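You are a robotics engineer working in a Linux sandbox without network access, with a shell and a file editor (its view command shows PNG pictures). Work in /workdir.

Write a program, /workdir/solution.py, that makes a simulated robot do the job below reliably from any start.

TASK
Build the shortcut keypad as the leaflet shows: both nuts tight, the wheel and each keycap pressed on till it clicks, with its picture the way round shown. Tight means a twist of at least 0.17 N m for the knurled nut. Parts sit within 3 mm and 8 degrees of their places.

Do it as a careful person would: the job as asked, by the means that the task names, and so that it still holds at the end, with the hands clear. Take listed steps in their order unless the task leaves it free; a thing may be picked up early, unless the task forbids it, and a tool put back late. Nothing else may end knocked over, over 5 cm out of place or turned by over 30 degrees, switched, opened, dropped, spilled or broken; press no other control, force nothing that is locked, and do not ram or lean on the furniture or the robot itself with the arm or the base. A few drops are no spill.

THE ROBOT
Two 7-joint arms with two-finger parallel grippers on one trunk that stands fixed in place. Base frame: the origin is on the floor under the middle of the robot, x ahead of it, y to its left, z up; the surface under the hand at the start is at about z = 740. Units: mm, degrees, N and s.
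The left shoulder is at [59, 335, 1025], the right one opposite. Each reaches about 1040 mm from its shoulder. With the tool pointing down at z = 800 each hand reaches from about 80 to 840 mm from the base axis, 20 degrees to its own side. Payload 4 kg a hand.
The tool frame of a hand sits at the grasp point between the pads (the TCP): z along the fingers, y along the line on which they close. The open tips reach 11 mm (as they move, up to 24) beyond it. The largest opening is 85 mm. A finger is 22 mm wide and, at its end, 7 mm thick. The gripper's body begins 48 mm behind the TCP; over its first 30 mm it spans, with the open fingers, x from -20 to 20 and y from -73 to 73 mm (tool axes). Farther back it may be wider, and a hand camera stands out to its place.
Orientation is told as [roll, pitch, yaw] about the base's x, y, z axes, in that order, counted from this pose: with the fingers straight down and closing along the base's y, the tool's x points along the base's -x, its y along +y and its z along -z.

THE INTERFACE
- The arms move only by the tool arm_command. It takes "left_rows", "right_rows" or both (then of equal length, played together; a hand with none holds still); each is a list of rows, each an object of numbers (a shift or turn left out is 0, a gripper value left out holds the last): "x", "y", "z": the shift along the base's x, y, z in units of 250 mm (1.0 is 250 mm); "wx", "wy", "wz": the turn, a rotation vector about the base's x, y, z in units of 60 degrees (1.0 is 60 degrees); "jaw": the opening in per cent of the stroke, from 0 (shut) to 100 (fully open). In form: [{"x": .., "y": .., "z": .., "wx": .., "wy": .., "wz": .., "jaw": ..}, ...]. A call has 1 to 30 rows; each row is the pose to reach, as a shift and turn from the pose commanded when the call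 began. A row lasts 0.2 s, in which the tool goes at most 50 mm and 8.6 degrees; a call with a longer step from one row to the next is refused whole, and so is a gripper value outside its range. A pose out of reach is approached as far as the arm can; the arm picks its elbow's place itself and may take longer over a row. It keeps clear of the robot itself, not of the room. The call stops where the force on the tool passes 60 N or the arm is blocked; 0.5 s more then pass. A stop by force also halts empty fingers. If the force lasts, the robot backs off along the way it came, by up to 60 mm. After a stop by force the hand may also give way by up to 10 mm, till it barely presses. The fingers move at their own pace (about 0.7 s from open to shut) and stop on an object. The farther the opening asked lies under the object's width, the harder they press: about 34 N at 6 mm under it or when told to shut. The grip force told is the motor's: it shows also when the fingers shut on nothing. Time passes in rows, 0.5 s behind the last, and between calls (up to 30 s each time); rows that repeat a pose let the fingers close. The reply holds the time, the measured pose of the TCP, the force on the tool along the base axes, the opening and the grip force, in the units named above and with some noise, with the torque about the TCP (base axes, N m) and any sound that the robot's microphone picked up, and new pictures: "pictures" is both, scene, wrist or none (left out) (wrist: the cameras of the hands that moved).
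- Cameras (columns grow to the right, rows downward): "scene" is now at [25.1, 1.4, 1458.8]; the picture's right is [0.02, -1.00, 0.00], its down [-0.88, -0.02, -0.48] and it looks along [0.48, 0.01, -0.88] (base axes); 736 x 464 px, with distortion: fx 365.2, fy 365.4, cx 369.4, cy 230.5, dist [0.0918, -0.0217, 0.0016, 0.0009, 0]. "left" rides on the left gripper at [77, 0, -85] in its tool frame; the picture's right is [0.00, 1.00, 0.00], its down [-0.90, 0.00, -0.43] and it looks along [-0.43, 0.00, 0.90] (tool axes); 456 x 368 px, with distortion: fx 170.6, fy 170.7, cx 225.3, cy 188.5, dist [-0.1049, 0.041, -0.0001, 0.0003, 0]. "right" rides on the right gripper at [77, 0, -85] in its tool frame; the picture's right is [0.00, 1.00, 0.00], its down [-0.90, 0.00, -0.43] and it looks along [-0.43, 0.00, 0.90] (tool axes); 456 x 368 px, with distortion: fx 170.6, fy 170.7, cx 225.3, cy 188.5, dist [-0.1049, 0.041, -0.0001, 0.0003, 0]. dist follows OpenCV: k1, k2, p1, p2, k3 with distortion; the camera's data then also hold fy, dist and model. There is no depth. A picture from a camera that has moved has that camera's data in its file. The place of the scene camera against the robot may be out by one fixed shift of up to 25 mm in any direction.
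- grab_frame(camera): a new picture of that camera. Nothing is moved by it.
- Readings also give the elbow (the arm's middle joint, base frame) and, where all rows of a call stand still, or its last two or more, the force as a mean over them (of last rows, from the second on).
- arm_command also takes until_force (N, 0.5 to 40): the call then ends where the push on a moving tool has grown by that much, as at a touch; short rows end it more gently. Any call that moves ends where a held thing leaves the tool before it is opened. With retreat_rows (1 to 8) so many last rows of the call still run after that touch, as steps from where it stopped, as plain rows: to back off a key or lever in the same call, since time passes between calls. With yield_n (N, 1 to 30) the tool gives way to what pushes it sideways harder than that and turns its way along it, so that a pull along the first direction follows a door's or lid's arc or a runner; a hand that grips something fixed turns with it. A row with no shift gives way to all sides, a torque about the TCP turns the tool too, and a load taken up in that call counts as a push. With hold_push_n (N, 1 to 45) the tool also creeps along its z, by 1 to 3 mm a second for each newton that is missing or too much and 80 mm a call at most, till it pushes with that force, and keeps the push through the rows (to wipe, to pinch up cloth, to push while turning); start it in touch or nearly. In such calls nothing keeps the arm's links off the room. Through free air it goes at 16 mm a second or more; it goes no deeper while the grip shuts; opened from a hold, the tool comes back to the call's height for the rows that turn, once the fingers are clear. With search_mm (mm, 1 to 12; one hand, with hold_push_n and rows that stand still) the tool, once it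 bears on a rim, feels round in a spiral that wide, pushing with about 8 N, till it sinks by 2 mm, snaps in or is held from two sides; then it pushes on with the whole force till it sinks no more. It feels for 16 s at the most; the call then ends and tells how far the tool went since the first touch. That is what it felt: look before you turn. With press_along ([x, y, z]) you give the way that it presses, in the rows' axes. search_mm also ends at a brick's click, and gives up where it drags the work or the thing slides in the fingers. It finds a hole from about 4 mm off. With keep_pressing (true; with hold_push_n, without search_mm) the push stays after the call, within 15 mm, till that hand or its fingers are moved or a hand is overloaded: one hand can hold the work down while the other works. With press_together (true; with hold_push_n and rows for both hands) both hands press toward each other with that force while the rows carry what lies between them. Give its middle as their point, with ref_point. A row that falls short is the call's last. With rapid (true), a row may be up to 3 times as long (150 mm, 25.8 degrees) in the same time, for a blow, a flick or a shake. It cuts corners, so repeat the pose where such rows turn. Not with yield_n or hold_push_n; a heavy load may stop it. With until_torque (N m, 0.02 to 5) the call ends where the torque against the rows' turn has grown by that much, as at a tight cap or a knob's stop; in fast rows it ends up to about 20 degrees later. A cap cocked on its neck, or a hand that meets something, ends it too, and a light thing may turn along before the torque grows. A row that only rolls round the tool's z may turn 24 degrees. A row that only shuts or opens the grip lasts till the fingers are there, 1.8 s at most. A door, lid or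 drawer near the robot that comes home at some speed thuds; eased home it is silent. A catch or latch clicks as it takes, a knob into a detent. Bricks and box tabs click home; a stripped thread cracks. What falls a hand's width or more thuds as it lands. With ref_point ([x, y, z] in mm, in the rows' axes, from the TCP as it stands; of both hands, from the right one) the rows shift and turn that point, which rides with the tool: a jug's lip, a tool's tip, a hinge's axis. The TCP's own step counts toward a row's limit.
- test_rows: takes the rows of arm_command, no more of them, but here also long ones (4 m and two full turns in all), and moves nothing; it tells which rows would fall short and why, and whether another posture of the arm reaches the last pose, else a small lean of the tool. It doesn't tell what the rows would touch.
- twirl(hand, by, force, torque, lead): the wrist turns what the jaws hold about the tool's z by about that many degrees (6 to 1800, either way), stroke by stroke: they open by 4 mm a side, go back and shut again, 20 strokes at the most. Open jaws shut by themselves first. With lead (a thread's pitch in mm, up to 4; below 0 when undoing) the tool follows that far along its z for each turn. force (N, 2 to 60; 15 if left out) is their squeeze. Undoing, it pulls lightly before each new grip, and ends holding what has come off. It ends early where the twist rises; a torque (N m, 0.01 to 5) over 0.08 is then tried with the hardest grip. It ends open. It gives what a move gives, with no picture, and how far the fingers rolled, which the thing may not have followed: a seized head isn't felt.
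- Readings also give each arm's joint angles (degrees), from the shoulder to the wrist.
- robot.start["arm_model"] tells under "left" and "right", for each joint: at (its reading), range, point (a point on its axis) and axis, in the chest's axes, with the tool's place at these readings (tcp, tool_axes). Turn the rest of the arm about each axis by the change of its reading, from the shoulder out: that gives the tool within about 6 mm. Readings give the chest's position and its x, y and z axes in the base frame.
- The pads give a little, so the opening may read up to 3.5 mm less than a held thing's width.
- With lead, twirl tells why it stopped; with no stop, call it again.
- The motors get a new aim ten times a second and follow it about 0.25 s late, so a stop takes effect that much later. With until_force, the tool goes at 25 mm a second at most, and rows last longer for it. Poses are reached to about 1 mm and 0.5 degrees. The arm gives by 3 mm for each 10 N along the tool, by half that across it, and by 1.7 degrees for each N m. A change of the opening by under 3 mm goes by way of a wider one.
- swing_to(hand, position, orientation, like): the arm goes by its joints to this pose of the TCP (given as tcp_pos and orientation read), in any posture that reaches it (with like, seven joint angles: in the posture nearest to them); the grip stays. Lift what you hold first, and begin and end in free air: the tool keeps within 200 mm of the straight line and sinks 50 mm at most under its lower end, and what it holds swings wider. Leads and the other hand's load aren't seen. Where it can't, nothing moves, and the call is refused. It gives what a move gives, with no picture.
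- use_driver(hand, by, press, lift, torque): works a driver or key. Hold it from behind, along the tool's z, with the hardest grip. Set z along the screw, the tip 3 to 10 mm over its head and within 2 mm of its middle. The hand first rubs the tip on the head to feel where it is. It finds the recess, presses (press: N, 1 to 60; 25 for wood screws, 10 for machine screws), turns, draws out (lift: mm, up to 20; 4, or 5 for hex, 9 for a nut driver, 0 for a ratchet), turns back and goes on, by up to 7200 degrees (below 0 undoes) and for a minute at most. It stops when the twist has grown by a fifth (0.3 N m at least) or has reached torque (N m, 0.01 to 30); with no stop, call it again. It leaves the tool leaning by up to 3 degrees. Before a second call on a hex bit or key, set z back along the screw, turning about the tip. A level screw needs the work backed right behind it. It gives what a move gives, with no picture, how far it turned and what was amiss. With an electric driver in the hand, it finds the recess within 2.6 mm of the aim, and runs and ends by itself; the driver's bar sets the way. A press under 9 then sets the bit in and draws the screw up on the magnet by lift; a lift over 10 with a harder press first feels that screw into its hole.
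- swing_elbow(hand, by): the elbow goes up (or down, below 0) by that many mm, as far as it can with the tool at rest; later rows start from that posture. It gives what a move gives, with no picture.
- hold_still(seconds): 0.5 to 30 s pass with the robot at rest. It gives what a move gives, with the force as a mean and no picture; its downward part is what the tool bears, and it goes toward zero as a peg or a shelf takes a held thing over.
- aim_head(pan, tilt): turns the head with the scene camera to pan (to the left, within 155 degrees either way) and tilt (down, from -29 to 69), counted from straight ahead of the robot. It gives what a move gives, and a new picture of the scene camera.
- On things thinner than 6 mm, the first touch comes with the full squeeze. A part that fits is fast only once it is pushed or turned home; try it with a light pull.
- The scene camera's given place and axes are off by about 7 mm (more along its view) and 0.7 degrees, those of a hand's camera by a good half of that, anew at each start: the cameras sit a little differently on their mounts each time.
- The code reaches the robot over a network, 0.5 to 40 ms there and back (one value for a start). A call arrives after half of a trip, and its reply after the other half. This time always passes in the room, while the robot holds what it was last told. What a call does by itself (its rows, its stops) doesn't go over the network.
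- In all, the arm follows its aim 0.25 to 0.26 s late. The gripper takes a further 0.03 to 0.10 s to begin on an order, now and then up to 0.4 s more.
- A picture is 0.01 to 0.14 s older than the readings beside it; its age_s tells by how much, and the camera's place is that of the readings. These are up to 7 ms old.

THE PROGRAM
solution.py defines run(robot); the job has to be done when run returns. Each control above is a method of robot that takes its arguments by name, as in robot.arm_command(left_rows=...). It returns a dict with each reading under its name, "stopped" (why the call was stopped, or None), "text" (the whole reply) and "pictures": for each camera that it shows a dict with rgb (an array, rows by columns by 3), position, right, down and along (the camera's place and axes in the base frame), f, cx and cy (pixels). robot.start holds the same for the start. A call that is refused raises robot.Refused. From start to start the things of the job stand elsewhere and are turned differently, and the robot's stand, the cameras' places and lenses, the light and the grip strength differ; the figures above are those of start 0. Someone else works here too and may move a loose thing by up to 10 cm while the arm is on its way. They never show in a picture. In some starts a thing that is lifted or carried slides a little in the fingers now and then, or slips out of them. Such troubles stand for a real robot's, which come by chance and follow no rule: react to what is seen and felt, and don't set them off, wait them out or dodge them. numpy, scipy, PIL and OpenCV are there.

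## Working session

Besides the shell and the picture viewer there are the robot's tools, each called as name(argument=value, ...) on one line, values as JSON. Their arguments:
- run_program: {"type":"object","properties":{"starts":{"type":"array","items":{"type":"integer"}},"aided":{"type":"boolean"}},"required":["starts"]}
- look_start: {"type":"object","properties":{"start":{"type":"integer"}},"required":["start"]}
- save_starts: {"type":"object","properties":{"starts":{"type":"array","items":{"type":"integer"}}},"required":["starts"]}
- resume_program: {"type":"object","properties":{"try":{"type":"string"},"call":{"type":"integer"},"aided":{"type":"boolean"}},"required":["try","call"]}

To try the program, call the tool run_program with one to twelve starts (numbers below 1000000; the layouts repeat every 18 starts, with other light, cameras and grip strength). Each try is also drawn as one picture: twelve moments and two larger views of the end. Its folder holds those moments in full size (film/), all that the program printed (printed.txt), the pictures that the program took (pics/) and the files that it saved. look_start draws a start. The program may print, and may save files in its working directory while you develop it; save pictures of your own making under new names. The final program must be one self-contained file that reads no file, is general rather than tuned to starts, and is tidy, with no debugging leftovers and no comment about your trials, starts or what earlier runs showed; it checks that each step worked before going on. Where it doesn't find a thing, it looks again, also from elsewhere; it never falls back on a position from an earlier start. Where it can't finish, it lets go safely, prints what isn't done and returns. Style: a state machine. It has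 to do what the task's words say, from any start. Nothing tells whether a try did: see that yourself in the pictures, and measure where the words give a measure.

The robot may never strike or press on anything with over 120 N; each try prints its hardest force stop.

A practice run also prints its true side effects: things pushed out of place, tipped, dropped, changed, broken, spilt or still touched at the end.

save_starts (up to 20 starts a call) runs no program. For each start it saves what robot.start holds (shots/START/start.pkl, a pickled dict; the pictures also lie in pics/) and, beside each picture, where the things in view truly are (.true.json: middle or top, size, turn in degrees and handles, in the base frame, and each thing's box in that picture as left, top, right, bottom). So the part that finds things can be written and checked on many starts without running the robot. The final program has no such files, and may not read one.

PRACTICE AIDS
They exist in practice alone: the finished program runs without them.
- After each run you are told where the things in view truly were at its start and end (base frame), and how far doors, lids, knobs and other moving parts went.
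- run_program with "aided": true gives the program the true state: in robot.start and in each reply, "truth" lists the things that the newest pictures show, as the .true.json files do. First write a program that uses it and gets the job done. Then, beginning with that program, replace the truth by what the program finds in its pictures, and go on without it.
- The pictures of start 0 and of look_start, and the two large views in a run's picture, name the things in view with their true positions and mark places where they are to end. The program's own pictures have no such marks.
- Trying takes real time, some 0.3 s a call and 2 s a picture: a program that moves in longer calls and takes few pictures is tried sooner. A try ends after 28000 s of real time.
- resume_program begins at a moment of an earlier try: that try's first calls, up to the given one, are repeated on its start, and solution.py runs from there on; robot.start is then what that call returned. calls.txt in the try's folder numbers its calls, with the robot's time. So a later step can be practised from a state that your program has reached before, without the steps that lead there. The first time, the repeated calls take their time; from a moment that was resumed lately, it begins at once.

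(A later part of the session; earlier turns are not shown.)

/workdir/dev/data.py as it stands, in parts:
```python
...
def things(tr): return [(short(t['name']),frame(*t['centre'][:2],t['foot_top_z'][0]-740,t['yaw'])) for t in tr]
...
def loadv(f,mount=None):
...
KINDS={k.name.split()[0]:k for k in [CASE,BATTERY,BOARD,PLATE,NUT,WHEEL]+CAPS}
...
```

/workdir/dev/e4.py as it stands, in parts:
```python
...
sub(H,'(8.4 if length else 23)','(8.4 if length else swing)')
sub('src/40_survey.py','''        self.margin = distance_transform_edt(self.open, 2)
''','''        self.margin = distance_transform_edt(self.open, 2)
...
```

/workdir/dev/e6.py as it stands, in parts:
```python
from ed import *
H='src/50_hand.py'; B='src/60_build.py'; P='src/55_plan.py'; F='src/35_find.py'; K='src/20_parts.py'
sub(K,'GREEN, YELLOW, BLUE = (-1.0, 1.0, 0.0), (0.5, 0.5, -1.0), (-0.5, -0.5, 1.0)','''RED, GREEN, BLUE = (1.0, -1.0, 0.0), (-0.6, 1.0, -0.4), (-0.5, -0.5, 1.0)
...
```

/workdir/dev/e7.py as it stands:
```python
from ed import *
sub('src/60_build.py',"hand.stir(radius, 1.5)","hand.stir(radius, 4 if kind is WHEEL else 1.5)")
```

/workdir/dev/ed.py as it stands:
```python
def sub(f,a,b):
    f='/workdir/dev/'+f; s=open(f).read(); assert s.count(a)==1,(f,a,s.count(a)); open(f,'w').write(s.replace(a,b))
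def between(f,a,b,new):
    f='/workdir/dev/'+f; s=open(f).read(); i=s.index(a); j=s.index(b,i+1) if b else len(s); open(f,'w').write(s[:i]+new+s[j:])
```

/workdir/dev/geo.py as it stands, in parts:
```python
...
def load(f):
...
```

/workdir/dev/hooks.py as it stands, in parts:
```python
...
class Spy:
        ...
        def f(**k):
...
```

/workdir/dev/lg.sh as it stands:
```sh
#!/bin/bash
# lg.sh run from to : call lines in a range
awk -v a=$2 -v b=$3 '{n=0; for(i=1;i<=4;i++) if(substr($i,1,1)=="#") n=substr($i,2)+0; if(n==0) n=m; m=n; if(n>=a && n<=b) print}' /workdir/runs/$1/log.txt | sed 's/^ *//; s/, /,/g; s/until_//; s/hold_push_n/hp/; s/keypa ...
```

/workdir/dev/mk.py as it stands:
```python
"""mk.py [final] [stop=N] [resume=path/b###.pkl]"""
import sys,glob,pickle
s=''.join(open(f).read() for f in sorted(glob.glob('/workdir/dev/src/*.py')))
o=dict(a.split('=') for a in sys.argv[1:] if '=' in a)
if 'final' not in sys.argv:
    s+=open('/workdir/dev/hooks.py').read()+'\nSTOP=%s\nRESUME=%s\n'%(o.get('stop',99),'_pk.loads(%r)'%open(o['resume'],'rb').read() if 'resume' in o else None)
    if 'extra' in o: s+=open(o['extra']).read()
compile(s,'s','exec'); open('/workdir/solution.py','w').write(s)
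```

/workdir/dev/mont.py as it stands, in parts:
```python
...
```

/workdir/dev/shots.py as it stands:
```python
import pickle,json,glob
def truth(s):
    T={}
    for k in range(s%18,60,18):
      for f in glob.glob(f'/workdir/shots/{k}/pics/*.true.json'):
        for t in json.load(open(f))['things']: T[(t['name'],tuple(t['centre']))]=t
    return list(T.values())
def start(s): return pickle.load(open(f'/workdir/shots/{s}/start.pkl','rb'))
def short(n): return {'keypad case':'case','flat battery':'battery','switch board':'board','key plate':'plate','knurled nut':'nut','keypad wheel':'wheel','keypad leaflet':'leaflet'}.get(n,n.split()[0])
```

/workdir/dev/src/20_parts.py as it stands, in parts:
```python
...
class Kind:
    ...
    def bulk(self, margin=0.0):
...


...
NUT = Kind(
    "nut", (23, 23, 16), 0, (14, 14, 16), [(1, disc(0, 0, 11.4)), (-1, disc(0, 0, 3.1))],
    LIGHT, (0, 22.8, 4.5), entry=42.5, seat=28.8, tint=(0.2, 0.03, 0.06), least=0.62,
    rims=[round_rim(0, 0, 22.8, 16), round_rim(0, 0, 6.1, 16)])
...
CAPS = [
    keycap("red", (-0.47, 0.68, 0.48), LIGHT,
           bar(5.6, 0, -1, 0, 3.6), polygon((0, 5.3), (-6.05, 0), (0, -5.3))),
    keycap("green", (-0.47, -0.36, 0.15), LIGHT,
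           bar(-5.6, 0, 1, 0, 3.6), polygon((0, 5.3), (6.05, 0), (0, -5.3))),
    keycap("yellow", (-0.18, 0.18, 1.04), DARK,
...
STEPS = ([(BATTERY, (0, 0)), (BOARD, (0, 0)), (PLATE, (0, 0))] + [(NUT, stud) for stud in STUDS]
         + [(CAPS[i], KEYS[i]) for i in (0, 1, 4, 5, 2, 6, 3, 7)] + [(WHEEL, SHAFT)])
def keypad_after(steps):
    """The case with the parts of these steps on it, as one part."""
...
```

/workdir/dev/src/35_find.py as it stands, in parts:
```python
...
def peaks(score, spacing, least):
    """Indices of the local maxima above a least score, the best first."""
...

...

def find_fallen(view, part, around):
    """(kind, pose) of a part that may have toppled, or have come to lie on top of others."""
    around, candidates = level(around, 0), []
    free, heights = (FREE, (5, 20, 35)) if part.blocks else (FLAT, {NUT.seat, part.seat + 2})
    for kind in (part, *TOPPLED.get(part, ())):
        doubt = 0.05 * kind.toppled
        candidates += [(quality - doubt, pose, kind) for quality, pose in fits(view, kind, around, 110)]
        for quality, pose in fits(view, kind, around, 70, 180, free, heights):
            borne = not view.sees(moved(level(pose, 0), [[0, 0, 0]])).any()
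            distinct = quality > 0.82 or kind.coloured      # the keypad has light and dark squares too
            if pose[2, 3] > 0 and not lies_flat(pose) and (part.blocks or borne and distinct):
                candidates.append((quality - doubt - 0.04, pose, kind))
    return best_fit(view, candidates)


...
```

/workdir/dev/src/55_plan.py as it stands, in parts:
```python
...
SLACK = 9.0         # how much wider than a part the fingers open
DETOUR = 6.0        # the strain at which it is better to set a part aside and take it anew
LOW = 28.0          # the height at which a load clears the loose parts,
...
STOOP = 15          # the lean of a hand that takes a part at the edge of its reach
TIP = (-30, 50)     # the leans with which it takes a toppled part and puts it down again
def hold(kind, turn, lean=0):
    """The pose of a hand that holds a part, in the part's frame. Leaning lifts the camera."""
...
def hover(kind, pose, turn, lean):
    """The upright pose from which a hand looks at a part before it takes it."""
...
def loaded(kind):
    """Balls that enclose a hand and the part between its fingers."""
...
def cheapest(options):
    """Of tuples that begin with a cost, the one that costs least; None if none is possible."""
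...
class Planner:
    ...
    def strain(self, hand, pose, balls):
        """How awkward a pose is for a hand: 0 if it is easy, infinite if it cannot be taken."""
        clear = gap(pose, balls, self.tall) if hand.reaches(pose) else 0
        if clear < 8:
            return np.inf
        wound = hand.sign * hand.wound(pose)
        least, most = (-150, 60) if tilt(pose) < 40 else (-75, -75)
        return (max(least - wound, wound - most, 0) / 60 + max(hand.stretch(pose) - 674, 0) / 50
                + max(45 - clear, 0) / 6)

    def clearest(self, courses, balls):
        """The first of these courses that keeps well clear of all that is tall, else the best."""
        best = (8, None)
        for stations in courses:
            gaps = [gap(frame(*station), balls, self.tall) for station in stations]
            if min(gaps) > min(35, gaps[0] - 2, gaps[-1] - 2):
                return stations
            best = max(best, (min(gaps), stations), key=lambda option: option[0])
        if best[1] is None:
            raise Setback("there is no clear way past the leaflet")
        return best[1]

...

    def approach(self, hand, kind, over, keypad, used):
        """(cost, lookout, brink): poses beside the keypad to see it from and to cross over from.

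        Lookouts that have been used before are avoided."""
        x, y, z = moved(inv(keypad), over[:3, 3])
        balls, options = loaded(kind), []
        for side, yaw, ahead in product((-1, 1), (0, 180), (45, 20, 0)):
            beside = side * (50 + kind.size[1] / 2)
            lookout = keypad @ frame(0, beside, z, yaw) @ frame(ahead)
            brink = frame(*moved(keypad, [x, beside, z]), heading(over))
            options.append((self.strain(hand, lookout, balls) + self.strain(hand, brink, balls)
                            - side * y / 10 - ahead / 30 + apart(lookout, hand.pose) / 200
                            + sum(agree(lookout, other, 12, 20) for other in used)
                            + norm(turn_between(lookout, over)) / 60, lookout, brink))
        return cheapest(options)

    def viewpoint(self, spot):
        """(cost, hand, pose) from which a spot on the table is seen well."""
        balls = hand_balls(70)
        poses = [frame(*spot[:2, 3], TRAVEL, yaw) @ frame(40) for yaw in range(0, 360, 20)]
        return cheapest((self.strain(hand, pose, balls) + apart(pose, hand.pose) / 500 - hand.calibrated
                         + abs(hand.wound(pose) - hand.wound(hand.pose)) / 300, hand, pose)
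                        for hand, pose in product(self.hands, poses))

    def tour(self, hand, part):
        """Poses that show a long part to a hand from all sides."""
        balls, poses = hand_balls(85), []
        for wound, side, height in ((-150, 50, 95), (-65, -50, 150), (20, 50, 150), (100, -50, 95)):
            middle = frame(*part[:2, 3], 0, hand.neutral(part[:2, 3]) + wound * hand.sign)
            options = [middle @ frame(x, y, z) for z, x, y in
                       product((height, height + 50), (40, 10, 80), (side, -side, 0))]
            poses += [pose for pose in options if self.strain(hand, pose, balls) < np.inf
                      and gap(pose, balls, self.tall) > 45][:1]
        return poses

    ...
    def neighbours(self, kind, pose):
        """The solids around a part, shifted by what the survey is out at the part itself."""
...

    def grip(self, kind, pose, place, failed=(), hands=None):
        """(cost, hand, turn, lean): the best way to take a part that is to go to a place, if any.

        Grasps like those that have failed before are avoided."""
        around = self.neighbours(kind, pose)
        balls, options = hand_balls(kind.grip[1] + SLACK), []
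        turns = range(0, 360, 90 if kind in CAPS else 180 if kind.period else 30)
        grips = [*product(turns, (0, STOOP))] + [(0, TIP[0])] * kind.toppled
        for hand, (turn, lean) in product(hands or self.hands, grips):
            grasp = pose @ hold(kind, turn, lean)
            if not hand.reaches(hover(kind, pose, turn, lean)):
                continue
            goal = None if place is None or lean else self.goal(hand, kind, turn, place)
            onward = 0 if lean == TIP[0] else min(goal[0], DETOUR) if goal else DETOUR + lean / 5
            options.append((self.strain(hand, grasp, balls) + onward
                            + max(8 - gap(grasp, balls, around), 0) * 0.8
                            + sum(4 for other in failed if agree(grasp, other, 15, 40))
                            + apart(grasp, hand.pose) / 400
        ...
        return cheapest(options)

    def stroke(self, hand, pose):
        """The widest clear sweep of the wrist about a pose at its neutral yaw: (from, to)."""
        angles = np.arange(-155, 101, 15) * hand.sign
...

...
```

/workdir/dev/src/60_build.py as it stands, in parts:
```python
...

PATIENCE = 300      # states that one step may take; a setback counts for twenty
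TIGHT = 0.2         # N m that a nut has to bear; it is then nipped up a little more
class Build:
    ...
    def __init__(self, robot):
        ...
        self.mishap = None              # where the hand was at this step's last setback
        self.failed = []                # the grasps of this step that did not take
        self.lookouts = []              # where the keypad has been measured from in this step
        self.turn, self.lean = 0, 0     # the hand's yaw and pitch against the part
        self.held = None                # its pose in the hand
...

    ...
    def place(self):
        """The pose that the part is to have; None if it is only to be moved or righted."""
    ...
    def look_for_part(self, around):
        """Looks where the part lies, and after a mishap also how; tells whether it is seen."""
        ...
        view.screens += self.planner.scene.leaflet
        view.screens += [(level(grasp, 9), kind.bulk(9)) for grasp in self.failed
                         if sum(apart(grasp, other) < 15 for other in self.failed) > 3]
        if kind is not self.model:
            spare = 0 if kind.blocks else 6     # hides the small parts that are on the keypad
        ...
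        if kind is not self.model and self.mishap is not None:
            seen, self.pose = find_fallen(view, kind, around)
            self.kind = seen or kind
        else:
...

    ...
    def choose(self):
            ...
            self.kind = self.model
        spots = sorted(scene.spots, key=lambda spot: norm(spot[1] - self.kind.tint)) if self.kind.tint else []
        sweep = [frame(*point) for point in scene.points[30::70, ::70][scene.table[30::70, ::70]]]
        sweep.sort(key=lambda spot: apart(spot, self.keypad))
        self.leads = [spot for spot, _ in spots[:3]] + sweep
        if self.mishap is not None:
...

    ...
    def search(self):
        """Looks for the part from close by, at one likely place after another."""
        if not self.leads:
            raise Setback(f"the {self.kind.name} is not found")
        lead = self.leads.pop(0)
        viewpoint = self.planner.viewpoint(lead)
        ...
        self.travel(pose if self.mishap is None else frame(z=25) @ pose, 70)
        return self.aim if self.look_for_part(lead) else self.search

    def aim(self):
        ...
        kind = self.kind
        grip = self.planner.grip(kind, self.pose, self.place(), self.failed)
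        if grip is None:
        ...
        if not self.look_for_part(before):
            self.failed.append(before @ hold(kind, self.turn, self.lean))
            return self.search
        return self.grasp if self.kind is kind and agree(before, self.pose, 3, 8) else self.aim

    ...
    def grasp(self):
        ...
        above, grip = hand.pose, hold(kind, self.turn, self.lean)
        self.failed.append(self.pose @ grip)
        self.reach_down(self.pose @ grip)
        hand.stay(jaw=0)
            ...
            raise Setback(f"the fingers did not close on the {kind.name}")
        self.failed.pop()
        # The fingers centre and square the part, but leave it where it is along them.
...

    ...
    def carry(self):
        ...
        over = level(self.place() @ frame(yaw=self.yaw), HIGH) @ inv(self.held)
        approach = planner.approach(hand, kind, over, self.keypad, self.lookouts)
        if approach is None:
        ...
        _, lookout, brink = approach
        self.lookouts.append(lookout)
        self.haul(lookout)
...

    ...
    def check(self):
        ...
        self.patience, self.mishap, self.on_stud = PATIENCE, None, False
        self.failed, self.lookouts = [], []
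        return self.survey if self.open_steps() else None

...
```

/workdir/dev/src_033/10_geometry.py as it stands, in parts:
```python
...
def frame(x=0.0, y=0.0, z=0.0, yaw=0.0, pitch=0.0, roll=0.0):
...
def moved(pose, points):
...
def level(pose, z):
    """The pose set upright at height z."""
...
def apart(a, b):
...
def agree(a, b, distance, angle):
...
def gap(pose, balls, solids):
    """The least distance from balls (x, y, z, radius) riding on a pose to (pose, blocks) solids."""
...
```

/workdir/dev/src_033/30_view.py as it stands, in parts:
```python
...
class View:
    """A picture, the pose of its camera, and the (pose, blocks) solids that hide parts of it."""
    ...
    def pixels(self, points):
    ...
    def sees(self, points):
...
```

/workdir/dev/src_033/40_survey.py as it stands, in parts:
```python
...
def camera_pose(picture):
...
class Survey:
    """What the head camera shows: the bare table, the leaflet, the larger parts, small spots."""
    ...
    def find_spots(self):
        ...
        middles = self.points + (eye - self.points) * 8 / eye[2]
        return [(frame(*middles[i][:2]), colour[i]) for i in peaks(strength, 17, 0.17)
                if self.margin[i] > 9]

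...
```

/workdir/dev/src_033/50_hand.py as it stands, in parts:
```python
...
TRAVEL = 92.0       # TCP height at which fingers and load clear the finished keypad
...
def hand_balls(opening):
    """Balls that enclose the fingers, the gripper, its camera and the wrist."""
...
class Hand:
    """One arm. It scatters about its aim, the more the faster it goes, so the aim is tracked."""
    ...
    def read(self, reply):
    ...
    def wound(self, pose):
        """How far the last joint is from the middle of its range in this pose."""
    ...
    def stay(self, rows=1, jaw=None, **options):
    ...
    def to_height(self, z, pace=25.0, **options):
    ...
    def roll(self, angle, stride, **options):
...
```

View /tmp/a.png

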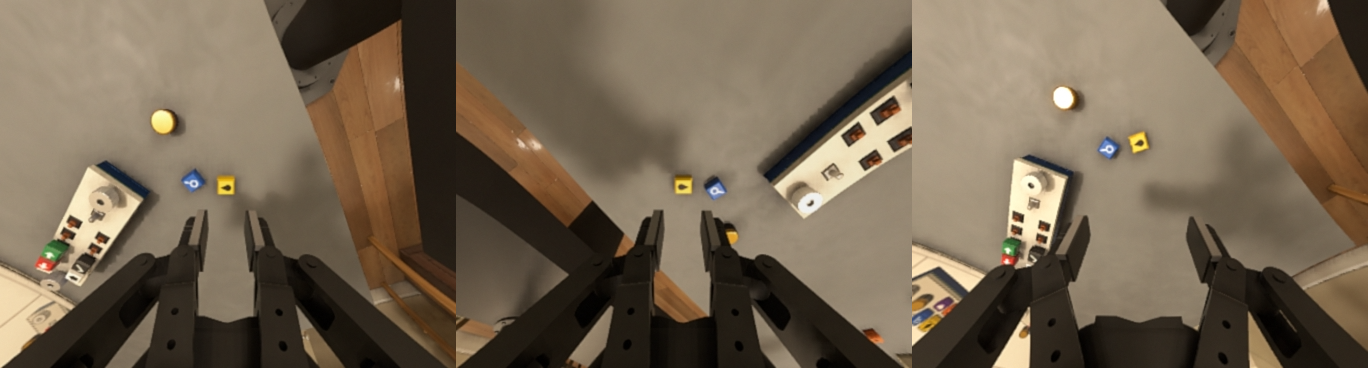

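```bash
cd /workdir/dev; ./lg.sh 034_start46 74 84 | grep -E "^[A-Z]"; ./lg.sh 034_start45 248 282 | grep -E "^[A-Z]"; cat > t3.py <<'E'
from data import *
import os
s=loadv('../runs/034_start45/'+sorted(f for f in os.listdir('../runs/034_start45') if f.startswith('s25'))[0])
q=s.q; m=keypad_after(STEPS[:q['done']])
S=Survey(View(q['pic'],q['shift']@camera_pose(q['pic'])),{m:q['keypad']})
L=S.leaflet[0][0]; print(moved(L,[[-210,-148,0],[-210,148,0],[210,-148,0]]))
for yaw in range(-180,180,30): print(yaw,[round(gap(frame(707,309,z,yaw),loaded(NUT),S.leaflet)) for z in (28,56,92)])
E
python3 t3.py; cat tsurvey.py | head -30
```

```text
SURVEY done=2 #76 t131 plate left turn=0 part(596.3 134.2 0.0 y72.9) 
CHOOSE done=2 #76 t131 plate left turn=0 part(638.1 187.0 0.0 y73.0) 
AIM done=2 #79 t138 plate left turn=0 part(640.6 188.8 0.0 y72.8) 
AIM done=2 #82 t144 plate left turn=0 part(640.8 189.1 0.0 y72.9) 
SEARCH done=4 #248 t440 nut left turn=60 partNone 
SEARCH done=4 #251 t444 nut left turn=60 part(707.6 309.8 0.0 y0.0) 
AIM done=4 #254 t449 nut left turn=210 part(707.9 309.1 0.0 y0.0) 
GRASP done=4 #258 t456 nut left turn=210 part(707.9 309.1 0.0 y0.0) 
SETBACK there is no clear way past the leaflet
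CARRY done=4 #258 t456 nut left turn=210 part(707.9 309.1 0.0 y0.0) 
RECOVER done=4 #264 t464 nut left turn=210 part(707.9 309.1 0.0 y0.0) 
SURVEY done=4 #267 t470 nut left turn=210 part(707.9 309.1 0.0 y0.0) 
CHOOSE done=4 #267 t470 nut left turn=210 partNone 
SEARCH done=4 #267 t470 nut left turn=210 partNone 
SEARCH done=4 #270 t476 nut right turn=210 partNone 
SEARCH done=4 #273 t483 nut right turn=210 partNone 
SEARCH done=4 #273 t483 nut right turn=210 partNone 
SEARCH done=4 #277 t492 nut left turn=210 partNone 
SEARCH done=4 #280 t498 nut left turn=210 partNone 
from data import *
import time,re
from shots import start,truth
V=[loadv(r+'/scene.pkl') for r in RUNS]
if len(sys.argv)>1:
  V=[]
  for s in [0,10,12,14]+list(range(18,28)):
    p=start(s)['pictures']['scene']; v=View(p,camera_told(p)); v.things=things(truth(s)); v.f='shot%d'%s; V.append(v)
ims=[];F={}
for v in V:
    t=time.time(); S=Survey(v,{CASE:0,BOARD:0,PLATE:0,BATTERY:0}); t=time.time()-t
    T=dict(sorted(v.things+[t for t in things(truth(int(re.findall(r"(?:start|shot)(\d+)",v.f)[0]))) if t[0]=="leaflet"],key=lambda t:t[1][1,3])); o=[]
    off=np.mean([(p-T[k.name])[:2,3] for k,p in S.parts.items()],0)
    for k,p in S.parts.items(): o.append('%s %s %d'%(k.name[0],((p-T[k.name])[:2,3]-off).round(),wrap(heading(p)-heading(T[k.name]),k.period)))
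    if 'leaflet' in T and S.leaflet: l=S.leaflet[0][0]@inv(SHEET); o.append('L %s %.1f'%(((l-T['leaflet']@frame(y=-96))[:2,3]-off).round(),heading(l)-heading(T['leaflet'])))
    for n,p in v.things:
        if n in KINDS and KINDS[n].size[0]<30:
            q,c=min(S.spots,key=lambda s:norm((s[0]-p)[:2,3]-off))
            if norm((q-p)[:2,3]-off)>28: o.append('MISS '+n)
            else: F.setdefault(n,[]).append(c)
    print(v.f[-17:],len(S.leaflet),len(S.spots),round(t,1),*o)
    im=bgr(v.colours(S.points)); im[S.table==0]//=3; im[...,0][(S.bare==0)&(S.table>0)]|=128
    for p,c in S.spots: i=((p[:2,3]-S.points[0,0,:2])/2).astype(int); cv2.circle(im,(int(i[1]),int(i[0])),9,(0,255,255))
    ims.append(up(im))

mont(ims,4,'../tmp/a.png',.8)Traceback (most recent call last):
  File "/workdir/dev/t3.py", line 3, in <module>
    s=loadv('../runs/034_start45/'+sorted(f for f in os.listdir('../runs/034_start45') if f.startswith('s25'))[0])
                                   ~~~~~~~~~~~~~~~~~~~~~~~~~~~~~~~~~~~~~~~~~~~~~~~~~~~~~~~~~~~~~~~~~~~~~~~~~~~^^^
IndexError: list index out of range
```

```bash
cd /workdir/dev; sed -i "s/startswith('s25')/startswith('s26')/" t3.py; cat >> t3.py <<'E'
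im=bgr(s.rgb); v=S.view
for p,c in S.spots: cv2.circle(im,tuple(int(a) for a in v.pixels(p[:3,3]+[0,0,8])),9,(0,255,255))
w=loadv('../runs/034_start45/v254_aim.pkl'); a=np.zeros((464,456,3),np.uint8); a[:368]=bgr(w.rgb)
cv2.imwrite('/tmp/a.png',np.hstack([im,a]))
E
python3 t3.py; ./lg.sh 034_start45 190 350 | grep -E "^[A-Z]" | cut -d' ' -f1,2 | uniq -c | tr '\n' ';'; ./lg.sh 034_start45 280 350 | grep -E "^(GRASP|AIM)"
```

```text
[[ 614.78  236.17    0.45]
 [ 747.91  254.47  264.18]
 [ 672.   -179.92    0.45]]
-180 [-3, -12, -14]
-150 [14, 6, -7]
-120 [14, 14, 14]
-90 [14, 14, 14]
-60 [14, 14, 14]
-30 [-4, -4, -4]
0 [-3, -12, -14]
30 [-7, 5, -7]
60 [-26, -26, -13]
90 [-22, -26, -21]
120 [-16, -26, -26]
150 [-4, -4, -7]
      2 RUN_DOWN done=3;      1 TIGHTEN done=3;      1 CHECK done=4;      1 SURVEY done=4;      1 CHOOSE done=4;     12 SEARCH done=4;      1 AIM done=4;      1 GRASP done=4;      1 SETBACK there;      1 CARRY done=4;      1 RECOVER done=4;      1 SURVEY done=4;      1 CHOOSE done=4;     13 SEARCH done=4;      1 AIM done=4;      1 GRASP done=4;      1 CARRY done=4;      1 INSERT done=4;      1 START_NUT done=4;      5 RUN_DOWN done=4;AIM done=4 #304 t538 nut left turn=210 part(707.7 308.1 0.0 y0.0) 
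GRASP done=4 #308 t546 nut left turn=210 part(707.7 308.1 0.0 y0.0) 
```

View /tmp/a.png

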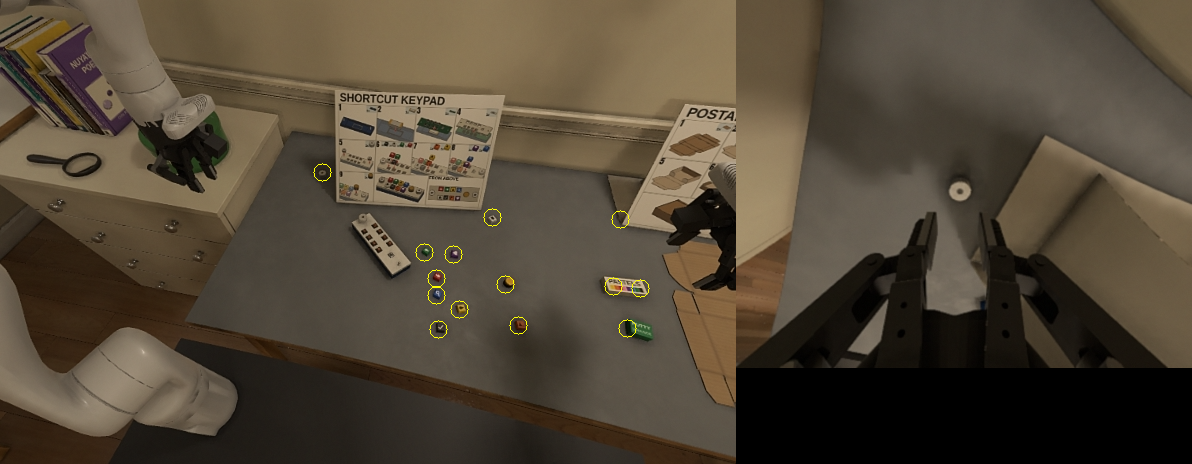

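```bash
cd /workdir/dev; python3 - <<'E'
from ed import *
f='src/55_plan.py'
sub(f,'''        if clear < 8:
''','''        if clear < NARROW:
''')
sub(f,'''        best = (8, None)
''','''        best = (NARROW, None)
''')
sub(f,'''DETOUR = 6.0 ''','''NARROW = 4.0        # the least room that a hand needs beside anything tall
DETOUR = 6.0 ''')
between(f,'''        poses = [frame(*spot[:2, 3], TRAVEL, yaw) @ frame(40)''','''
    def tour''','''        poses = [(frame(*spot[:2, 3], TRAVEL, yaw) @ frame(ahead), cost)
                 for yaw in range(0, 360, 20) for ahead, cost in ((40, 0), (0, 2), (90, 2))]
        return cheapest((cost + self.strain(hand, pose, balls) + apart(pose, hand.pose) / 500 - hand.calibrated
                         + abs(hand.wound(pose) - hand.wound(hand.pose)) / 300, hand, pose)
                        for hand, (pose, cost) in product(self.hands, poses))
''')
between(f,'''    def grip(self''','''
    def stroke''','''    def grip(self, kind, pose, place, tried=(), hands=None):
        """(cost, hand, turn, lean): the best way to take a part that is to go to a place, if any.

        Grasps that put the fingers where they have been before are avoided."""
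        around = self.neighbours(kind, pose)
        balls, options = hand_balls(kind.grip[1] + SLACK), []
        turns = range(0, 360, 90 if kind in CAPS else 180 if kind.period else 30)
        grips = [*product(turns, (0, STOOP))] + [(0, TIP[0])] * kind.toppled
        for hand, (turn, lean) in product(hands or self.hands, grips):
            grasp, above = pose @ hold(kind, turn, lean), hover(kind, pose, turn, lean)
            goal = None if place is None or lean else self.goal(hand, kind, turn, place)
            onward = 0 if lean == TIP[0] else min(goal[0], DETOUR) if goal else DETOUR + lean / 5
            options.append((max(self.strain(hand, grasp, balls), self.strain(hand, above, balls)) + onward
                            + max(8 - gap(grasp, balls, around), 0) * 0.8
                            + sum(4 - yaw / 360 for other, yaw in product(tried, (0, 180))
                                  if agree(grasp, frame(z=1) @ other @ frame(yaw=yaw), 15, 40))
                            + apart(grasp, hand.pose) / 400
                            + abs(hand.wound(grasp) - hand.wound(hand.pose)) / 400, hand, turn, lean))
        return cheapest(options)
''')
sub(f,'agree(grasp, frame(z=1) @ other @ frame(yaw=yaw), 15, 40)','agree(grasp, other @ frame(yaw=yaw), 15, 40)')
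sub(f,'''over, keypad, used):''','''over, keypad, tried):''')
sub(f,'for other in used)','for other in tried)')
sub(f,'have been used before','have been tried before')
f='src/60_build.py'
sub(f,'''        self.failed = []                # the grasps of this step that did not take
        self.lookouts = []              # where the keypad has been measured from in this step
''','''        self.tried = []                 # the grasps and lookouts of this step
        self.duds = []                  # where the part was seen but was not to be had
''')
sub(f,'''        view.screens += [(level(grasp, 9), kind.bulk(9)) for grasp in self.failed
                         if sum(apart(grasp, other) < 15 for other in self.failed) > 3]
''','''        view.screens += [(dud @ frame(z=9), kind.bulk(9)) for dud in self.duds
                         if sum(apart(dud, other) < 15 for other in self.duds) > 3]
''')
sub(f,'find_fallen(view, kind, around)','find_fallen(view, kind, around, self.keypad)')
sub(f,'''        if not self.leads:
''','''        if not self.leads:
            self.duds = []
''')
sub(f,'''        return self.aim if self.look_for_part(lead) else self.search
''','''        self.leads = [other for other in self.leads if not 20 < apart(other, lead) < 50]
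        return self.aim if self.look_for_part(lead) else self.search
''')
sub(f,'''        self.leads = [other for other in self.leads if not 20 < apart(other, lead) < 50]
''','')
sub(f,'self.leads = [spot for spot, _ in spots[:3]] + sweep','self.leads = [spot for spot, _ in spots[:6]] + sweep')
sub(f,'self.place(), self.failed)','self.place(), self.tried)')
sub(f,'''            self.failed.append(before @ hold(kind, self.turn, self.lean))
''','''            self.tried.append(before @ hold(kind, self.turn, self.lean))
            self.duds.append(before)
''')
sub(f,'''        self.failed.append(self.pose @ grip)
''','''        self.tried.append(self.pose @ grip)
        self.duds.append(self.pose)
''')
sub(f,'self.failed.pop()','self.duds = []')
sub(f,'self.keypad, self.lookouts)','self.keypad, self.tried)')
sub(f,'self.lookouts.append','self.tried.append')
sub(f,'self.failed, self.lookouts = [], []','self.tried, self.duds = [], []')
sub(f,'PATIENCE = 300 ','PATIENCE = 400 ')
f='src/35_find.py'
sub(f,'def find_fallen(view, part, around):','def find_fallen(view, part, around, keypad):')
sub(f,'''            borne = not view.sees(moved(level(pose, 0), [[0, 0, 0]])).any()
''','''            borne = (np.abs((inv(keypad) @ pose)[:2, 3]) < [98, 32]).all()
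''')
E
grep -n "failed" src/*.py; cat > tspots.py <<'E'
from data import *
from multiprocessing import Pool
cv2.setNumThreads(1)
def one(f):
    q=pickle.load(open(f,'rb'))
    if q['done']<3 or not q['truth']: return
    m=keypad_after(STEPS[:q['done']])
    S=Survey(View(q['pic'],q['shift']@camera_pose(q['pic'])),{m:q['keypad']})
    weight = S.bare[..., None] + 1e-4
    ground = gaussian_filter(S.tint * weight, (7, 7, 0)) / gaussian_filter(weight, (7, 7, 0))
    relief = (S.tint - ground) * S.open[..., None]
    eye = S.view.pose[:3, 3]; middles = S.points + (eye - S.points) * 8 / eye[2]
    T=[(n,p) for n,p in things(q['truth']) if n in KINDS and KINDS[n].size[0]<30 and p[2,3]<3]
    out={}
    for sg,w in ((3,17),(3,11),(3,7),(2.5,11)):
        st=gaussian_filter(norm(relief * [1.7, 1, 1], axis=2), sg)
        sp=np.array([middles[i][:2] for i in peaks(st,w,.17) if S.margin[i]>9]+[(0,0)])
        miss=[n for n,p in T if norm(sp-p[:2,3],axis=1).min()>20]
        dup=sum((norm(sp-p[:2,3],axis=1)<28).sum()>1 for n,p in T)
        out[sg,w]=(len(T),len(miss),dup,len(sp),miss)
    tint=[(n,min(S.spots,key=lambda s:apart(s[0],p))[1]) for n,p in T if S.spots and min(apart(s[0],p) for s in S.spots)<20]
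    return f,out,tint
fs=sorted(glob.glob('../runs/034*/s*.pkl'))[::3]+sorted(glob.glob('../runs/034_start43/s4[6-9]*.pkl'))
R=[r for r in Pool(2).map(one,fs) if r]
for k in R[0][1]: print(k,np.sum([r[1][k][:4] for r in R],0))
for r in R:
    if r[1][3,11][4]: print(r[0][12:],r[1][3,11][4])
for n in KINDS:
    a=np.array([t for r in R for m,t in r[2] if m==n])
    if len(a): print(n,len(a),a.mean(0),a.std(0),KINDS[n].tint)
E
export OMP_NUM_THREADS=1 OPENBLAS_NUM_THREADS=1; time python3 tspots.py
```

```text
(3, 17) [400   8   0 648]
(3, 11) [400   1   2 681]
(3, 7) [400   1   2 720]
(2.5, 11) [400   3   4 736]
start42/s449.pkl ['blue']
nut 23 [0.19 0.02 0.05] [0.32 0.02 0.05] (0.2, 0.03, 0.06)
wheel 60 [-0.73  0.2   0.71] [0.21 0.03 0.07] (-0.67, 0.2, 0.7)
red 20 [-0.54  0.78  0.55] [0.17 0.08 0.07] (-0.47, 0.68, 0.48)
green 26 [-0.5  -0.43  0.13] [0.18 0.05 0.02] (-0.47, -0.36, 0.15)
yellow 45 [-0.18  0.16  1.12] [0.06 0.01 0.11] (-0.18, 0.18, 1.04)
blue 47 [-0.29 -0.25 -0.54] [0.16 0.04 0.06] (-0.31, -0.22, -0.48)
white 31 [0.16 0.04 0.1 ] [0.09 0.03 0.05] (0.18, 0.03, 0.08)
black 35 [-0.78  0.05  0.1 ] [0.19 0.02 0.04] (-0.75, 0.05, 0.09)
orange 48 [-0.41  0.54  0.83] [0.09 0.03 0.09] (-0.39, 0.51, 0.79)
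purple 57 [-0.33  0.28 -0.26] [0.18 0.04 0.04] (-0.21, 0.24, -0.24)
real	0m33.888s
user	1m2.831s
sys	0m1.315s
```

```bash
cd /workdir/dev; python3 - <<'E'
from ed import *
sub('src/40_survey.py','peaks(strength, 17, 0.17)','peaks(strength, 11, 0.17)')
sub('src/60_build.py','''        spots = sorted(scene.spots, key=lambda spot: norm(spot[1] - self.kind.tint)) if self.kind.tint else []
''','''        spots = sorted(scene.spots if self.kind.tint else [],
                       key=lambda spot: norm((spot[1] - self.kind.tint) * [0.4, 1, 1]))
''')
E
for s in 25 30 42 43 39; do echo == $s; grep -A1 "SETBACK the part slipped" ../runs/034_start$s/log.txt | grep -v -E "SETBACK|--" | cut -d' ' -f1-6 | tr '\n' ';'; echo; done; grep -E "^[A-Z]" ../runs/034_start39/log.txt | grep -v -E "^(SURVEY|CHOOSE)"| cut -d' ' -f1 | uniq -c | awk '{printf "%s%s ",($1>1?$1"x":""),tolower($2)}'; echo; echo; for s in 37 25 26 29 30 42 43 38 39 45 46 54; do echo -n "$s: "; grep -B7 "^TIGHTEN" ../runs/034_start$s/log.txt | grep until_torque | sed -E 's/.*until_torque=([0-9.]{1,5}).* y([-0-9.]+) w.*M\[[^,]*,[^,]*, ([-0-9.]+)\](.*)\|.* (g[0-9]+)/\1:\3:\5:\4/; s/:[^:]*torque.*/T/; s/: *$//' | tr '\n' ' '; echo; done
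```

```text
== 25
CARRY done=11 #508 t878 blue keycap;RECOVER done=11 #509 t879 blue keycap;CARRY done=11 #525 t912 blue keycap;
== 30
INSERT done=2 #105 t185 plate left;CARRY done=4 #244 t445 nut left;RECOVER done=4 #245 t446 nut left;CARRY done=11 #553 t980 blue keycap;
== 42
CARRY done=4 #233 t449 nut left;RECOVER done=4 #234 t450 nut left;
== 43
INSERT done=1 #59 t102 board left;CARRY done=9 #457 t833 yellow keycap;
== 39
CARRY done=2 #104 t192 plate left;CARRY done=2 #116 t219 plate left;RECOVER done=2 #117 t220 plate left;SET_ASIDE done=6 #584 t944 green keycap;
aim calibrate 2xaim grasp 2xcarry insert lay_down check 2xaim setback grasp recover 2xaim grasp carry insert lay_down check aim grasp setback carry recover aim grasp setback carry setback 2xrecover aim grasp carry insert lay_down check search aim grasp carry insert start_nut 9xrun_down tighten run_down tighten run_down tighten check search aim grasp carry insert start_nut 9xrun_down tighten run_down tighten run_down tighten run_down tighten run_down tighten run_down tighten run_down tighten run_down tighten run_down tighten run_down tighten run_down tighten run_down tighten run_down tighten run_down tighten check search aim grasp carry insert press check search calibrate search aim grasp setback set_aside recover search aim grasp carry set_aside search aim grasp carry insert press check search aim grasp carry insert press check search aim grasp carry insert press check search aim grasp carry insert press check search aim grasp carry insert press check search aim grasp carry insert press check search aim grasp carry insert press check search aim grasp carry insert press check 

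37: 0.2:-0.06:g23: eft hand)T 0.26:0.15:g23 0.22:0.09:g23 0.2:-0.02:g22: ght hand)T 0.26:0.11:g23 
25: 0.2:0.07:g23 0.22:-0.06:g24: eft hand)T 0.26:0.16:g24 0.25:0.1:g24 0.2:-0.07:g24: eft hand)T 0.26:0.01:g24: eft hand)T 
26: 0.22:-0.11:g41: eft hand)T 0.26:-0.1:g41: eft hand)T 0.2:-0.16:g40: eft hand)T 0.26:-0.13:g41: eft hand)T 
29: 0.2:-0.09:g43: eft hand)T 0.26:-0.13:g43: eft hand)T 0.2:-0.12:g44: eft hand)T 0.26:0.15:g42 
30: 0.2:-0.05:g35: eft hand)T 0.26:-0.1:g36: eft hand)T 0.25:0.11:g36 0.23:-0.07:g36: eft hand)T 0.26:-0.2:g36: eft hand)T 
42: 0.23:-0.07:g27: eft hand)T 0.26:-0.07:g26: eft hand)T 0.2:-0.06:g27: eft hand)T 0.26:0.0:g27: eft hand)T 
43: 0.2:-0.07:g22: eft hand)T 0.26:0.11:g22 0.210:-0.04:g21: eft hand)T 0.26:0.11:g22 
38: 0.2:-0.14:g38: eft hand)T 0.26:0.06:g38 0.2:-0.12:g38: eft hand)T 0.26:-0.13:g38: eft hand)T 
39: 0.22:0.13:g19 0.210:0.08:g20 0.2:-0.08:g20: eft hand)T 0.26:0.13:g20 0.210:0.13:g20 0.2:0.18:g20 0.210:0.1:g20 0.23:0.13:g20 0.2:0.15:g20 0.2:0.14:g20 0.2:0.11:g20 0.2:0.09:g20 0.240:0.12:g20 0.2:0.13:g20 0.26:0.06:g20 0.23:0.03:g20 0.2:0.04:g20 0.2:0.0:g19: eft hand)T 0.26:0.12:g19 
45: 0.2:-0.05:g44: eft hand)T 0.26:-0.13:g44: eft hand)T 0.2:-0.11:g44: eft hand)T 0.26:0.17:g44 
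46: 0.2:-0.04:g21: ght hand)T 0.26:0.16:g21 0.2:-0.06:g21: ght hand)T 0.26:0.02:g21: ght hand)T 
54: 0.26:0.04:g29: eft hand)T 0.26:0.03:g29: eft hand)T 0.2:-0.07:g29: eft hand)T 0.26:-0.08:g28: eft hand)T 
```

```bash
cd /workdir/dev; n=$(grep "^TIGHTEN done=4" ../runs/034_start39/log.txt | sed -n 2p | cut -d' ' -f3 | tr -d '#'); ./lg.sh 034_start39 $((n-22)) $((n+16)) | sed 's/part(.*//; s/tilt0//' | grep -v -E "jaw=3|^#[0-9]* t[0-9]* . n[0-9]* ->"; ls; head -c 1500 e12.py
```

```text
#346 t647 l n1 jaw=0 -> 257.4 51.8 58.2 y-150.3 w22.2 F[-0.4,-0.2,0.6] M[0.04,-0.04,-0.02] | nut [ 0.6 0.2 -21.2] y-103  g19
#347 t648 l n2 hp=5 -> 257.4 51.8 58.2 y-150.3 w22.2 F[-1.1,1.0,5.4] M[0.08,-0.01,-0.02] | nut [ 0.6 0.2 -21.2] y-103  g20
#348 t652 l n29 hp=5 torque=0.13 -> 257.3 52.1 57.7 y72.1 w22.2 F[-0.7,0.0,0.7] M[0.04,0.0,-0.08] TORQUE | nut [ -0.3 -0.1 -20.7] y118  g20
RUN_DOWN done=4 #348 t652 nut left turn=30 
#352 t658 l n1 jaw=0 -> 257.3 51.8 57.7 y-150.0 w22.7 F[-0.9,2.5,0.9] M[0.02,0.03,0.01] | nut [ -0.3 0.2 -20.7] y118  g20
#353 t659 l n3 hp=5 -> 257.3 51.8 57.7 y-150.0 w22.7 F[-2.8,0.8,6.0] M[0.07,0.06,0.01] | nut [ -0.3 0.2 -20.7] y118  g20
#354 t662 l n8 hp=5 torque=0.21000000000000002 -> 257.4 51.5 56.3 y-173.8 w22.5 F[-0.2,3.1,1.5] M[0.03,0.05,0.13] | nut [ -0.4 0.5 -19.3] y113  g20
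TIGHTEN done=4 #354 t662 nut left turn=30 
#358 t665 l n1 jaw=0 -> 257.9 51.8 55.8 y-150.1 w22.9 F[-1.0,0.8,1.5] M[0.04,0.02,0.0] | nut [ -0.9 0.2 -18.8] y113  g20
#359 t666 l n2 hp=5 -> 257.9 51.8 55.8 y-150.1 w22.9 F[-0.3,1.7,5.2] M[0.06,0.0,0.0] | nut [ -0.9 0.2 -18.8] y113  g20
#360 t667 l n29 hp=5 torque=0.13 -> 257.6 52.0 55.2 y-151.7 w22.9 F[-0.8,0.8,-0.6] M[-0.06,-0.07,-0.02] TORQUE | nut [ -0.6 0. -18.2] y113  g20
RUN_DOWN done=4 #360 t667 nut left turn=30 
#364 t671 l n1 jaw=0 -> 257.2 52.0 58.0 y-149.9 w22.9 F[0.2,0.7,-0.5] M[-0.03,-0.02,-0.03] | nut [ -0.2 0. -21. ] y113  g19
#365 t672 l n3 hp=5 -> 257.2 52.0 58.0 y-149.9 w22.9 F[0.6,0.9,4.4] M[0.02,-0.05,-0.01] | nut [ -0.2 0. -21. ] y113  g20
#366 t674 l n8 hp=5 torque=0.2 -> 256.7 52.0 56.1 y-173.7 w22.7 F[0.1,1.1,6.6] M[0.03,0.02,0.18] | nut [ 0.3 0. -19.1] y112  g20
TIGHTEN done=4 #366 t674 nut left turn=30 
#367 t675 l n1 hp=3 -> 256.8 52.0 56.1 y-173.9 w22.7 F[-0.9,0.6,3.3] M[0.01,-0.01,0.09] | nut [ 0.2 0. -19.1] y112  g20
#371 t679 l n1 jaw=0 -> 257.9 52.4 57.6 y-150.2 w22.7 F[-1.0,2.1,1.4] M[0.05,-0.02,-0.02] | nut [ -0.9 -0.4 -20.6] y112  g20
#372 t680 l n2 hp=5 -> 257.9 52.4 57.5 y-150.2 w22.7 F[-0.8,2.3,5.6] M[0.07,0.06,0.02] | nut [ -0.9 -0.4 -20.5] y112  g20
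#373 t680 l n29 hp=5 torque=0.13 -> 257.3 52.3 57.0 y-151.7 w22.7 F[-1.5,1.0,-0.1] M[-0.05,-0.05,-0.06] TORQUE | nut [ -1.3 -0.3 -20. ] y112  g20
RUN_DOWN done=4 #373 t680 nut left turn=30 
#377 t684 l n1 jaw=0 -> 257.4 52.4 57.1 y-149.8 w22.6 F[0.6,2.7,0.6] M[0.03,-0.02,-0.03] | nut [ -1.4 -0.4 -20.1] y112  g20
#378 t685 l n3 hp=5 -> 257.4 52.3 57.1 y-149.7 w22.6 F[-1.8,3.2,5.5] M[0.05,0.02,0.01] | nut [ -1.4 -0.3 -20.1] y112  g20
#379 t688 l n8 hp=5 torque=0.21000000000000002 -> 257.8 51.7 55.3 y-173.5 w21.8 F[-1.5,-0.1,2.8] M[-0.01,0.01,0.1] | nut [ -1.8 0.3 -18.3] y112  g20
TIGHTEN done=4 #379 t688 nut left turn=30 
collect.py
collect2.py
data.py
e1.py
e10.py
e11.py
e12.py
e13.py
e14.py
e15.py
e2.py
e3.py
e4.py
e5.py
e6.py
e7.py
e8.py
e9.py
ed.py
edge.py
exp.py
geo.py
hooks.py
icon.py
inhand.py
lg.sh
mk.py
mkexp.py
mont.py
mounts.pkl
old
par.pkl
par2.pkl
sb.sh
shots.py
src
src_024
src_028
src_033
t.py
t2.py
t3.py
taim.py
tcal.py
tcal2.py
tchk.py
tfalse.py
tfind.py
thaul.py
theld.py
tkey.py
tkey2.py
tlay.py
tpat.py
tplan.py
tspots.py
tsurvey.py
ttilt.py
ttop.py
x1.py
x2.py
x3.py
from ed import *
G,P,F,S,H,L,B=['src/'+n+'.py' for n in '10_geometry 20_parts 35_find 40_survey 50_hand 55_plan 60_build'.split()]
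sub(F,"np.median(face[[0, -1]], (0, 1))","np.median(face[:, [0, -1]], (0, 1))")
sub(F,"    errors = [norm((face.mean((0, 1)) - grey - other.tint)[1:]) for other in CAPS]\n","    errors = [norm((face.mean((0, 1)) - grey - other.tint)[1:]) for other in (cap, *CAPS)]\n")
sub(F,"errors[CAPS.index(cap)] <","errors[0] <")
sub(F,"(kind in CAPS and not right_colour",'("keycap" in kind.name and not right_colour')
sub(F,'''    rivals = [] if kind.blocks else [other for other in (NUT, *CAPS) if other.name != kind.name]
    return all(fit[0] < quality for other in rivals
''','''    rivals = [] if kind.blocks else CAPS + [WHEEL] * kind.toppled
    return all(fit[0] < quality for other in rivals if other.name != kind.name
''')
sub(F,'''        candidates += [(*fit, kind) for fit in fits(view, kind, around, 110)]
''','''        doubt = 0.05 * kind.toppled
        candidates += [(quality - doubt, pose, kind) for quality, pose in fits(view, kind, around, 110)]
''')
sub(F,"quality - 0.04, pose, kind","quality - doubt - 0.04, pose, kind")
sub(L,'''    return level(pose @ hold(kind, turn), TRAVEL + pose[2, 3]) @ frame(70 if kind.toppled else 3 * lean)''','''    overhead = kind.toppled and not kind.rims       # an outline is seen best from straight above
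    return level(pose @ hold(kind, turn), TRAVEL + pose[2, 3]) @ frame(70 if overhead else 3 * max(lean, 0))''')
```

```bash
cd /workdir/dev; cat > x4.py <<'E'

def run(robot):
    np.set_printoptions(precision=2,suppress=True,linewidth=200)
    log=open('log.txt','w',1); spy=Spy(robot,log); spy.start=robot.hold_still(seconds=.5)
    h=Hand(spy,'left')
    def st(tag):
        T=spy.last['truth']; p=h.pose[:3,3]
        n=min((t for t in T if 'nut' in t['name']),key=lambda t:norm(t['centre'][:2]-p[:2])); c=[t for t in T if 'plate' in t['name']][0]
        print('%s y%.0f z%.1f w%.1f Fz%.0f M%.2f nut%.0f case%.0f %s'%(tag,h.yaw,p[2],h.opening,h.push,h.twist,n['yaw']-c['yaw'],c['yaw'],'T' if h.stopped else ''))
    st('start'); z0=h.pose[2,3]
    def regrip(back):
        h.stay(jaw=32); h.roll(back,23); h.to_height(z0,2); h.stay(jaw=0)
    regrip(150)
    h.stay(3,hold_push_n=5)
    for i in range(10):
        h.roll(-3,1.5,hold_push_n=5); a=h.twist; h.stay(6); st('slow %.2f'%a)
    print(spy.last['text'][:600])
    for stride in (9,23):
        regrip(30); h.stay(3,hold_push_n=5); h.roll(-46,stride,hold_push_n=5); st('fast%d'%stride)
    regrip(46)
    r=spy.twirl(hand='left',by=30,force=60,torque=.3); h.read(r); st('twirl'); print(r['text'][:900])
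E
python3 mk.py extra=x4.py
```

```text
(no output)
```

resume_program(try="034_start39", call=348, aided=true)

```text
start 39: the program ran to its end; ended at 717 s after 43 calls; force stops 0; side effects: none; picture: runs/035_start39/film.png
truly, at the start (base frame, mm): keypad case middle [265.0, -28.0, 761.0], turned 96.0 degrees; flat battery middle [436.0, 108.0, 746.0], turned -67.0 degrees; switch board middle [355.0, 277.0, 751.0], turned 137.0 degrees; key plate middle [556.0, 277.0, 744.0], turned -84.0 degrees; knurled nut middle [494.0, 132.0, 748.0], turned 60.0 degrees; knurled nut middle [443.0, -57.0, 748.0], turned 17.0 degrees; red keycap middle [353.0, -17.0, 746.0], turned -15.0 degrees; green keycap middle [278.0, -254.0, 746.0], turned -172.0 degrees; yellow keycap middle [362.0, -156.0, 746.0], turned -75.0 degrees; blue keycap middle [398.0, 12.0, 746.0], turned -127.0 degrees; white keycap middle [544.0, -93.0, 746.0], turned -91.0 degrees; black keycap middle [414.0, -305.0, 746.0], turned -24.0 degrees; orange keycap middle [485.0, -97.0, 746.0], turned -119.0 degrees; purple keycap middle [577.0, 91.0, 746.0], turned 63.0 degrees; keypad wheel middle [507.0, -34.0, 748.0], turned -13.0 degrees; keypad leaflet middle [749.0, 3.0, 873.0], turned -81.0 degrees
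truly, at the end (base frame, mm): keypad case middle [267.0, -31.0, 761.0], turned 96.0 degrees; flat battery middle [266.0, -30.0, 752.0], turned -84.0 degrees; switch board middle [266.0, -31.0, 770.0], turned 96.0 degrees; key plate middle [267.0, -31.0, 765.0], turned 97.0 degrees; knurled nut middle [258.0, 52.0, 777.0], turned 106.0 degrees; knurled nut middle [276.0, -113.0, 777.0], turned 63.0 degrees; red keycap middle [353.0, -17.0, 746.0], turned -15.0 degrees; green keycap middle [278.0, -254.0, 746.0], turned -172.0 degrees; yellow keycap middle [362.0, -156.0, 746.0], turned -75.0 degrees; blue keycap middle [398.0, 12.0, 746.0], turned -127.0 degrees; white keycap middle [544.0, -93.0, 746.0], turned -91.0 degrees; black keycap middle [414.0, -305.0, 746.0], turned -24.0 degrees; orange keycap middle [485.0, -97.0, 746.0], turned -119.0 degrees; purple keycap middle [577.0, 91.0, 746.0], turned 63.0 degrees; keypad wheel middle [507.0, -34.0, 748.0], turned -13.0 degrees; putty eraser middle [398.0, -560.0, 749.0], turned -98.0 degrees
start y72 z57.7 w22.5 Fz-0 M0.00 nut21 case97 
slow 0.14 y219 z59.0 w22.4 Fz3 M0.04 nut19 case97 
slow 0.19 y216 z58.9 w22.4 Fz7 M0.07 nut16 case97 
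slow 0.15 y213 z58.8 w22.4 Fz3 M0.07 nut14 case97 
slow 0.17 y211 z58.7 w22.4 Fz3 M0.04 nut12 case97 
slow 0.11 y207 z58.6 w22.6 Fz2 M0.08 nut12 case97 
slow 0.11 y204 z58.3 w22.6 Fz6 M0.10 nut11 case97 
slow 0.14 y201 z57.8 w22.6 Fz3 M0.07 nut11 case97 
slow 0.09 y198 z57.5 w22.6 Fz2 M0.07 nut11 case97 
slow 0.11 y195 z57.3 w22.6 Fz3 M0.07 nut11 case97 
slow 0.07 y192 z57.0 w22.6 Fz6 M0.06 nut11 case97 
time_s: 686.0
left_tcp_pos: [258.1, 51.9, 797.0]
left_orientation: [0.0, -0.2, -167.5]
left_force: [-0.6, 1.8, 5.8]
left_mean force: [-1.04, 1.1, 5.0]
left_ft_torque: [0.05, 0.03, 0.06]
left_grip_width: 22.6
left_grasp_force: 19.4
left_joint angles: [91.8, 38.8, 53.6, 126.5, -51.3, 40.4, -14.1]
left_elbow: [61.1, 62.6, 1347.9]
right_tcp_pos: [401.5, -419.2, 1019.3]
right_orientation: [0.1, 0.0, -79.8]
right_force: [-0.6, -0.8, 0.1]
right_mean force: [0.06, 0.0, -0.06]
right_ft_torque: [-0.01, 0.02, 0.0]
right_grip_width: 85.3
right_grasp_force: 0.0
right_joint angles: [-9.8, 8.0, 5.9, 103.1, -
fast9 y176 z56.3 w22.9 Fz3 M0.21 nut10 case97 
fast23 y160 z55.2 w22.8 Fz3 M0.07 nut9 case97 
twirl y177 z58.2 w34.8 Fz-0 M-0.03 nut9 case97 
time_s: 717.4
left_tcp_pos: [257.4, 51.9, 798.2]
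left_orientation: [-0.1, -0.4, 177.0]
left_force: [-0.5, -1.7, -0.4]
left_mean force: [0.34, 0.01, 0.04]
left_ft_torque: [0.05, 0.0, -0.03]
left_grip_width: 34.8
left_grasp_force: 0.0
left_joint angles: [75.2, 31.3, 28.4, 125.7, -30.1, 30.0, -20.7]
left_elbow: [122.6, 115.9, 1382.1]
right_tcp_pos: [401.6, -419.2, 1019.2]
right_orientation: [0.1, 0.0, -79.8]
right_force: [-0.3, 0.4, -1.0]
right_mean force: [-0.02, -0.07, 0.08]
right_ft_torque: [-0.01, 0.01, 0.0]
right_grip_width: 85.3
right_grasp_force: 0.2
right_joint angles: [-9.8, 8.0, 5.9, 103.1, -1.0, 68.9, 116.1]
right_elbow: [115.3, -342.7, 1440.4]
chest position: [0.2, 0.0, 1025.0]
chest axes: [[1.0, 0.0, 0.0], [0.0, 1.0, 0.0], [0.0, 0.0, 1.0]]
head pan, tilt: [0.1, 55.0]
fingers rolled: 30.0
strokes: 2
```

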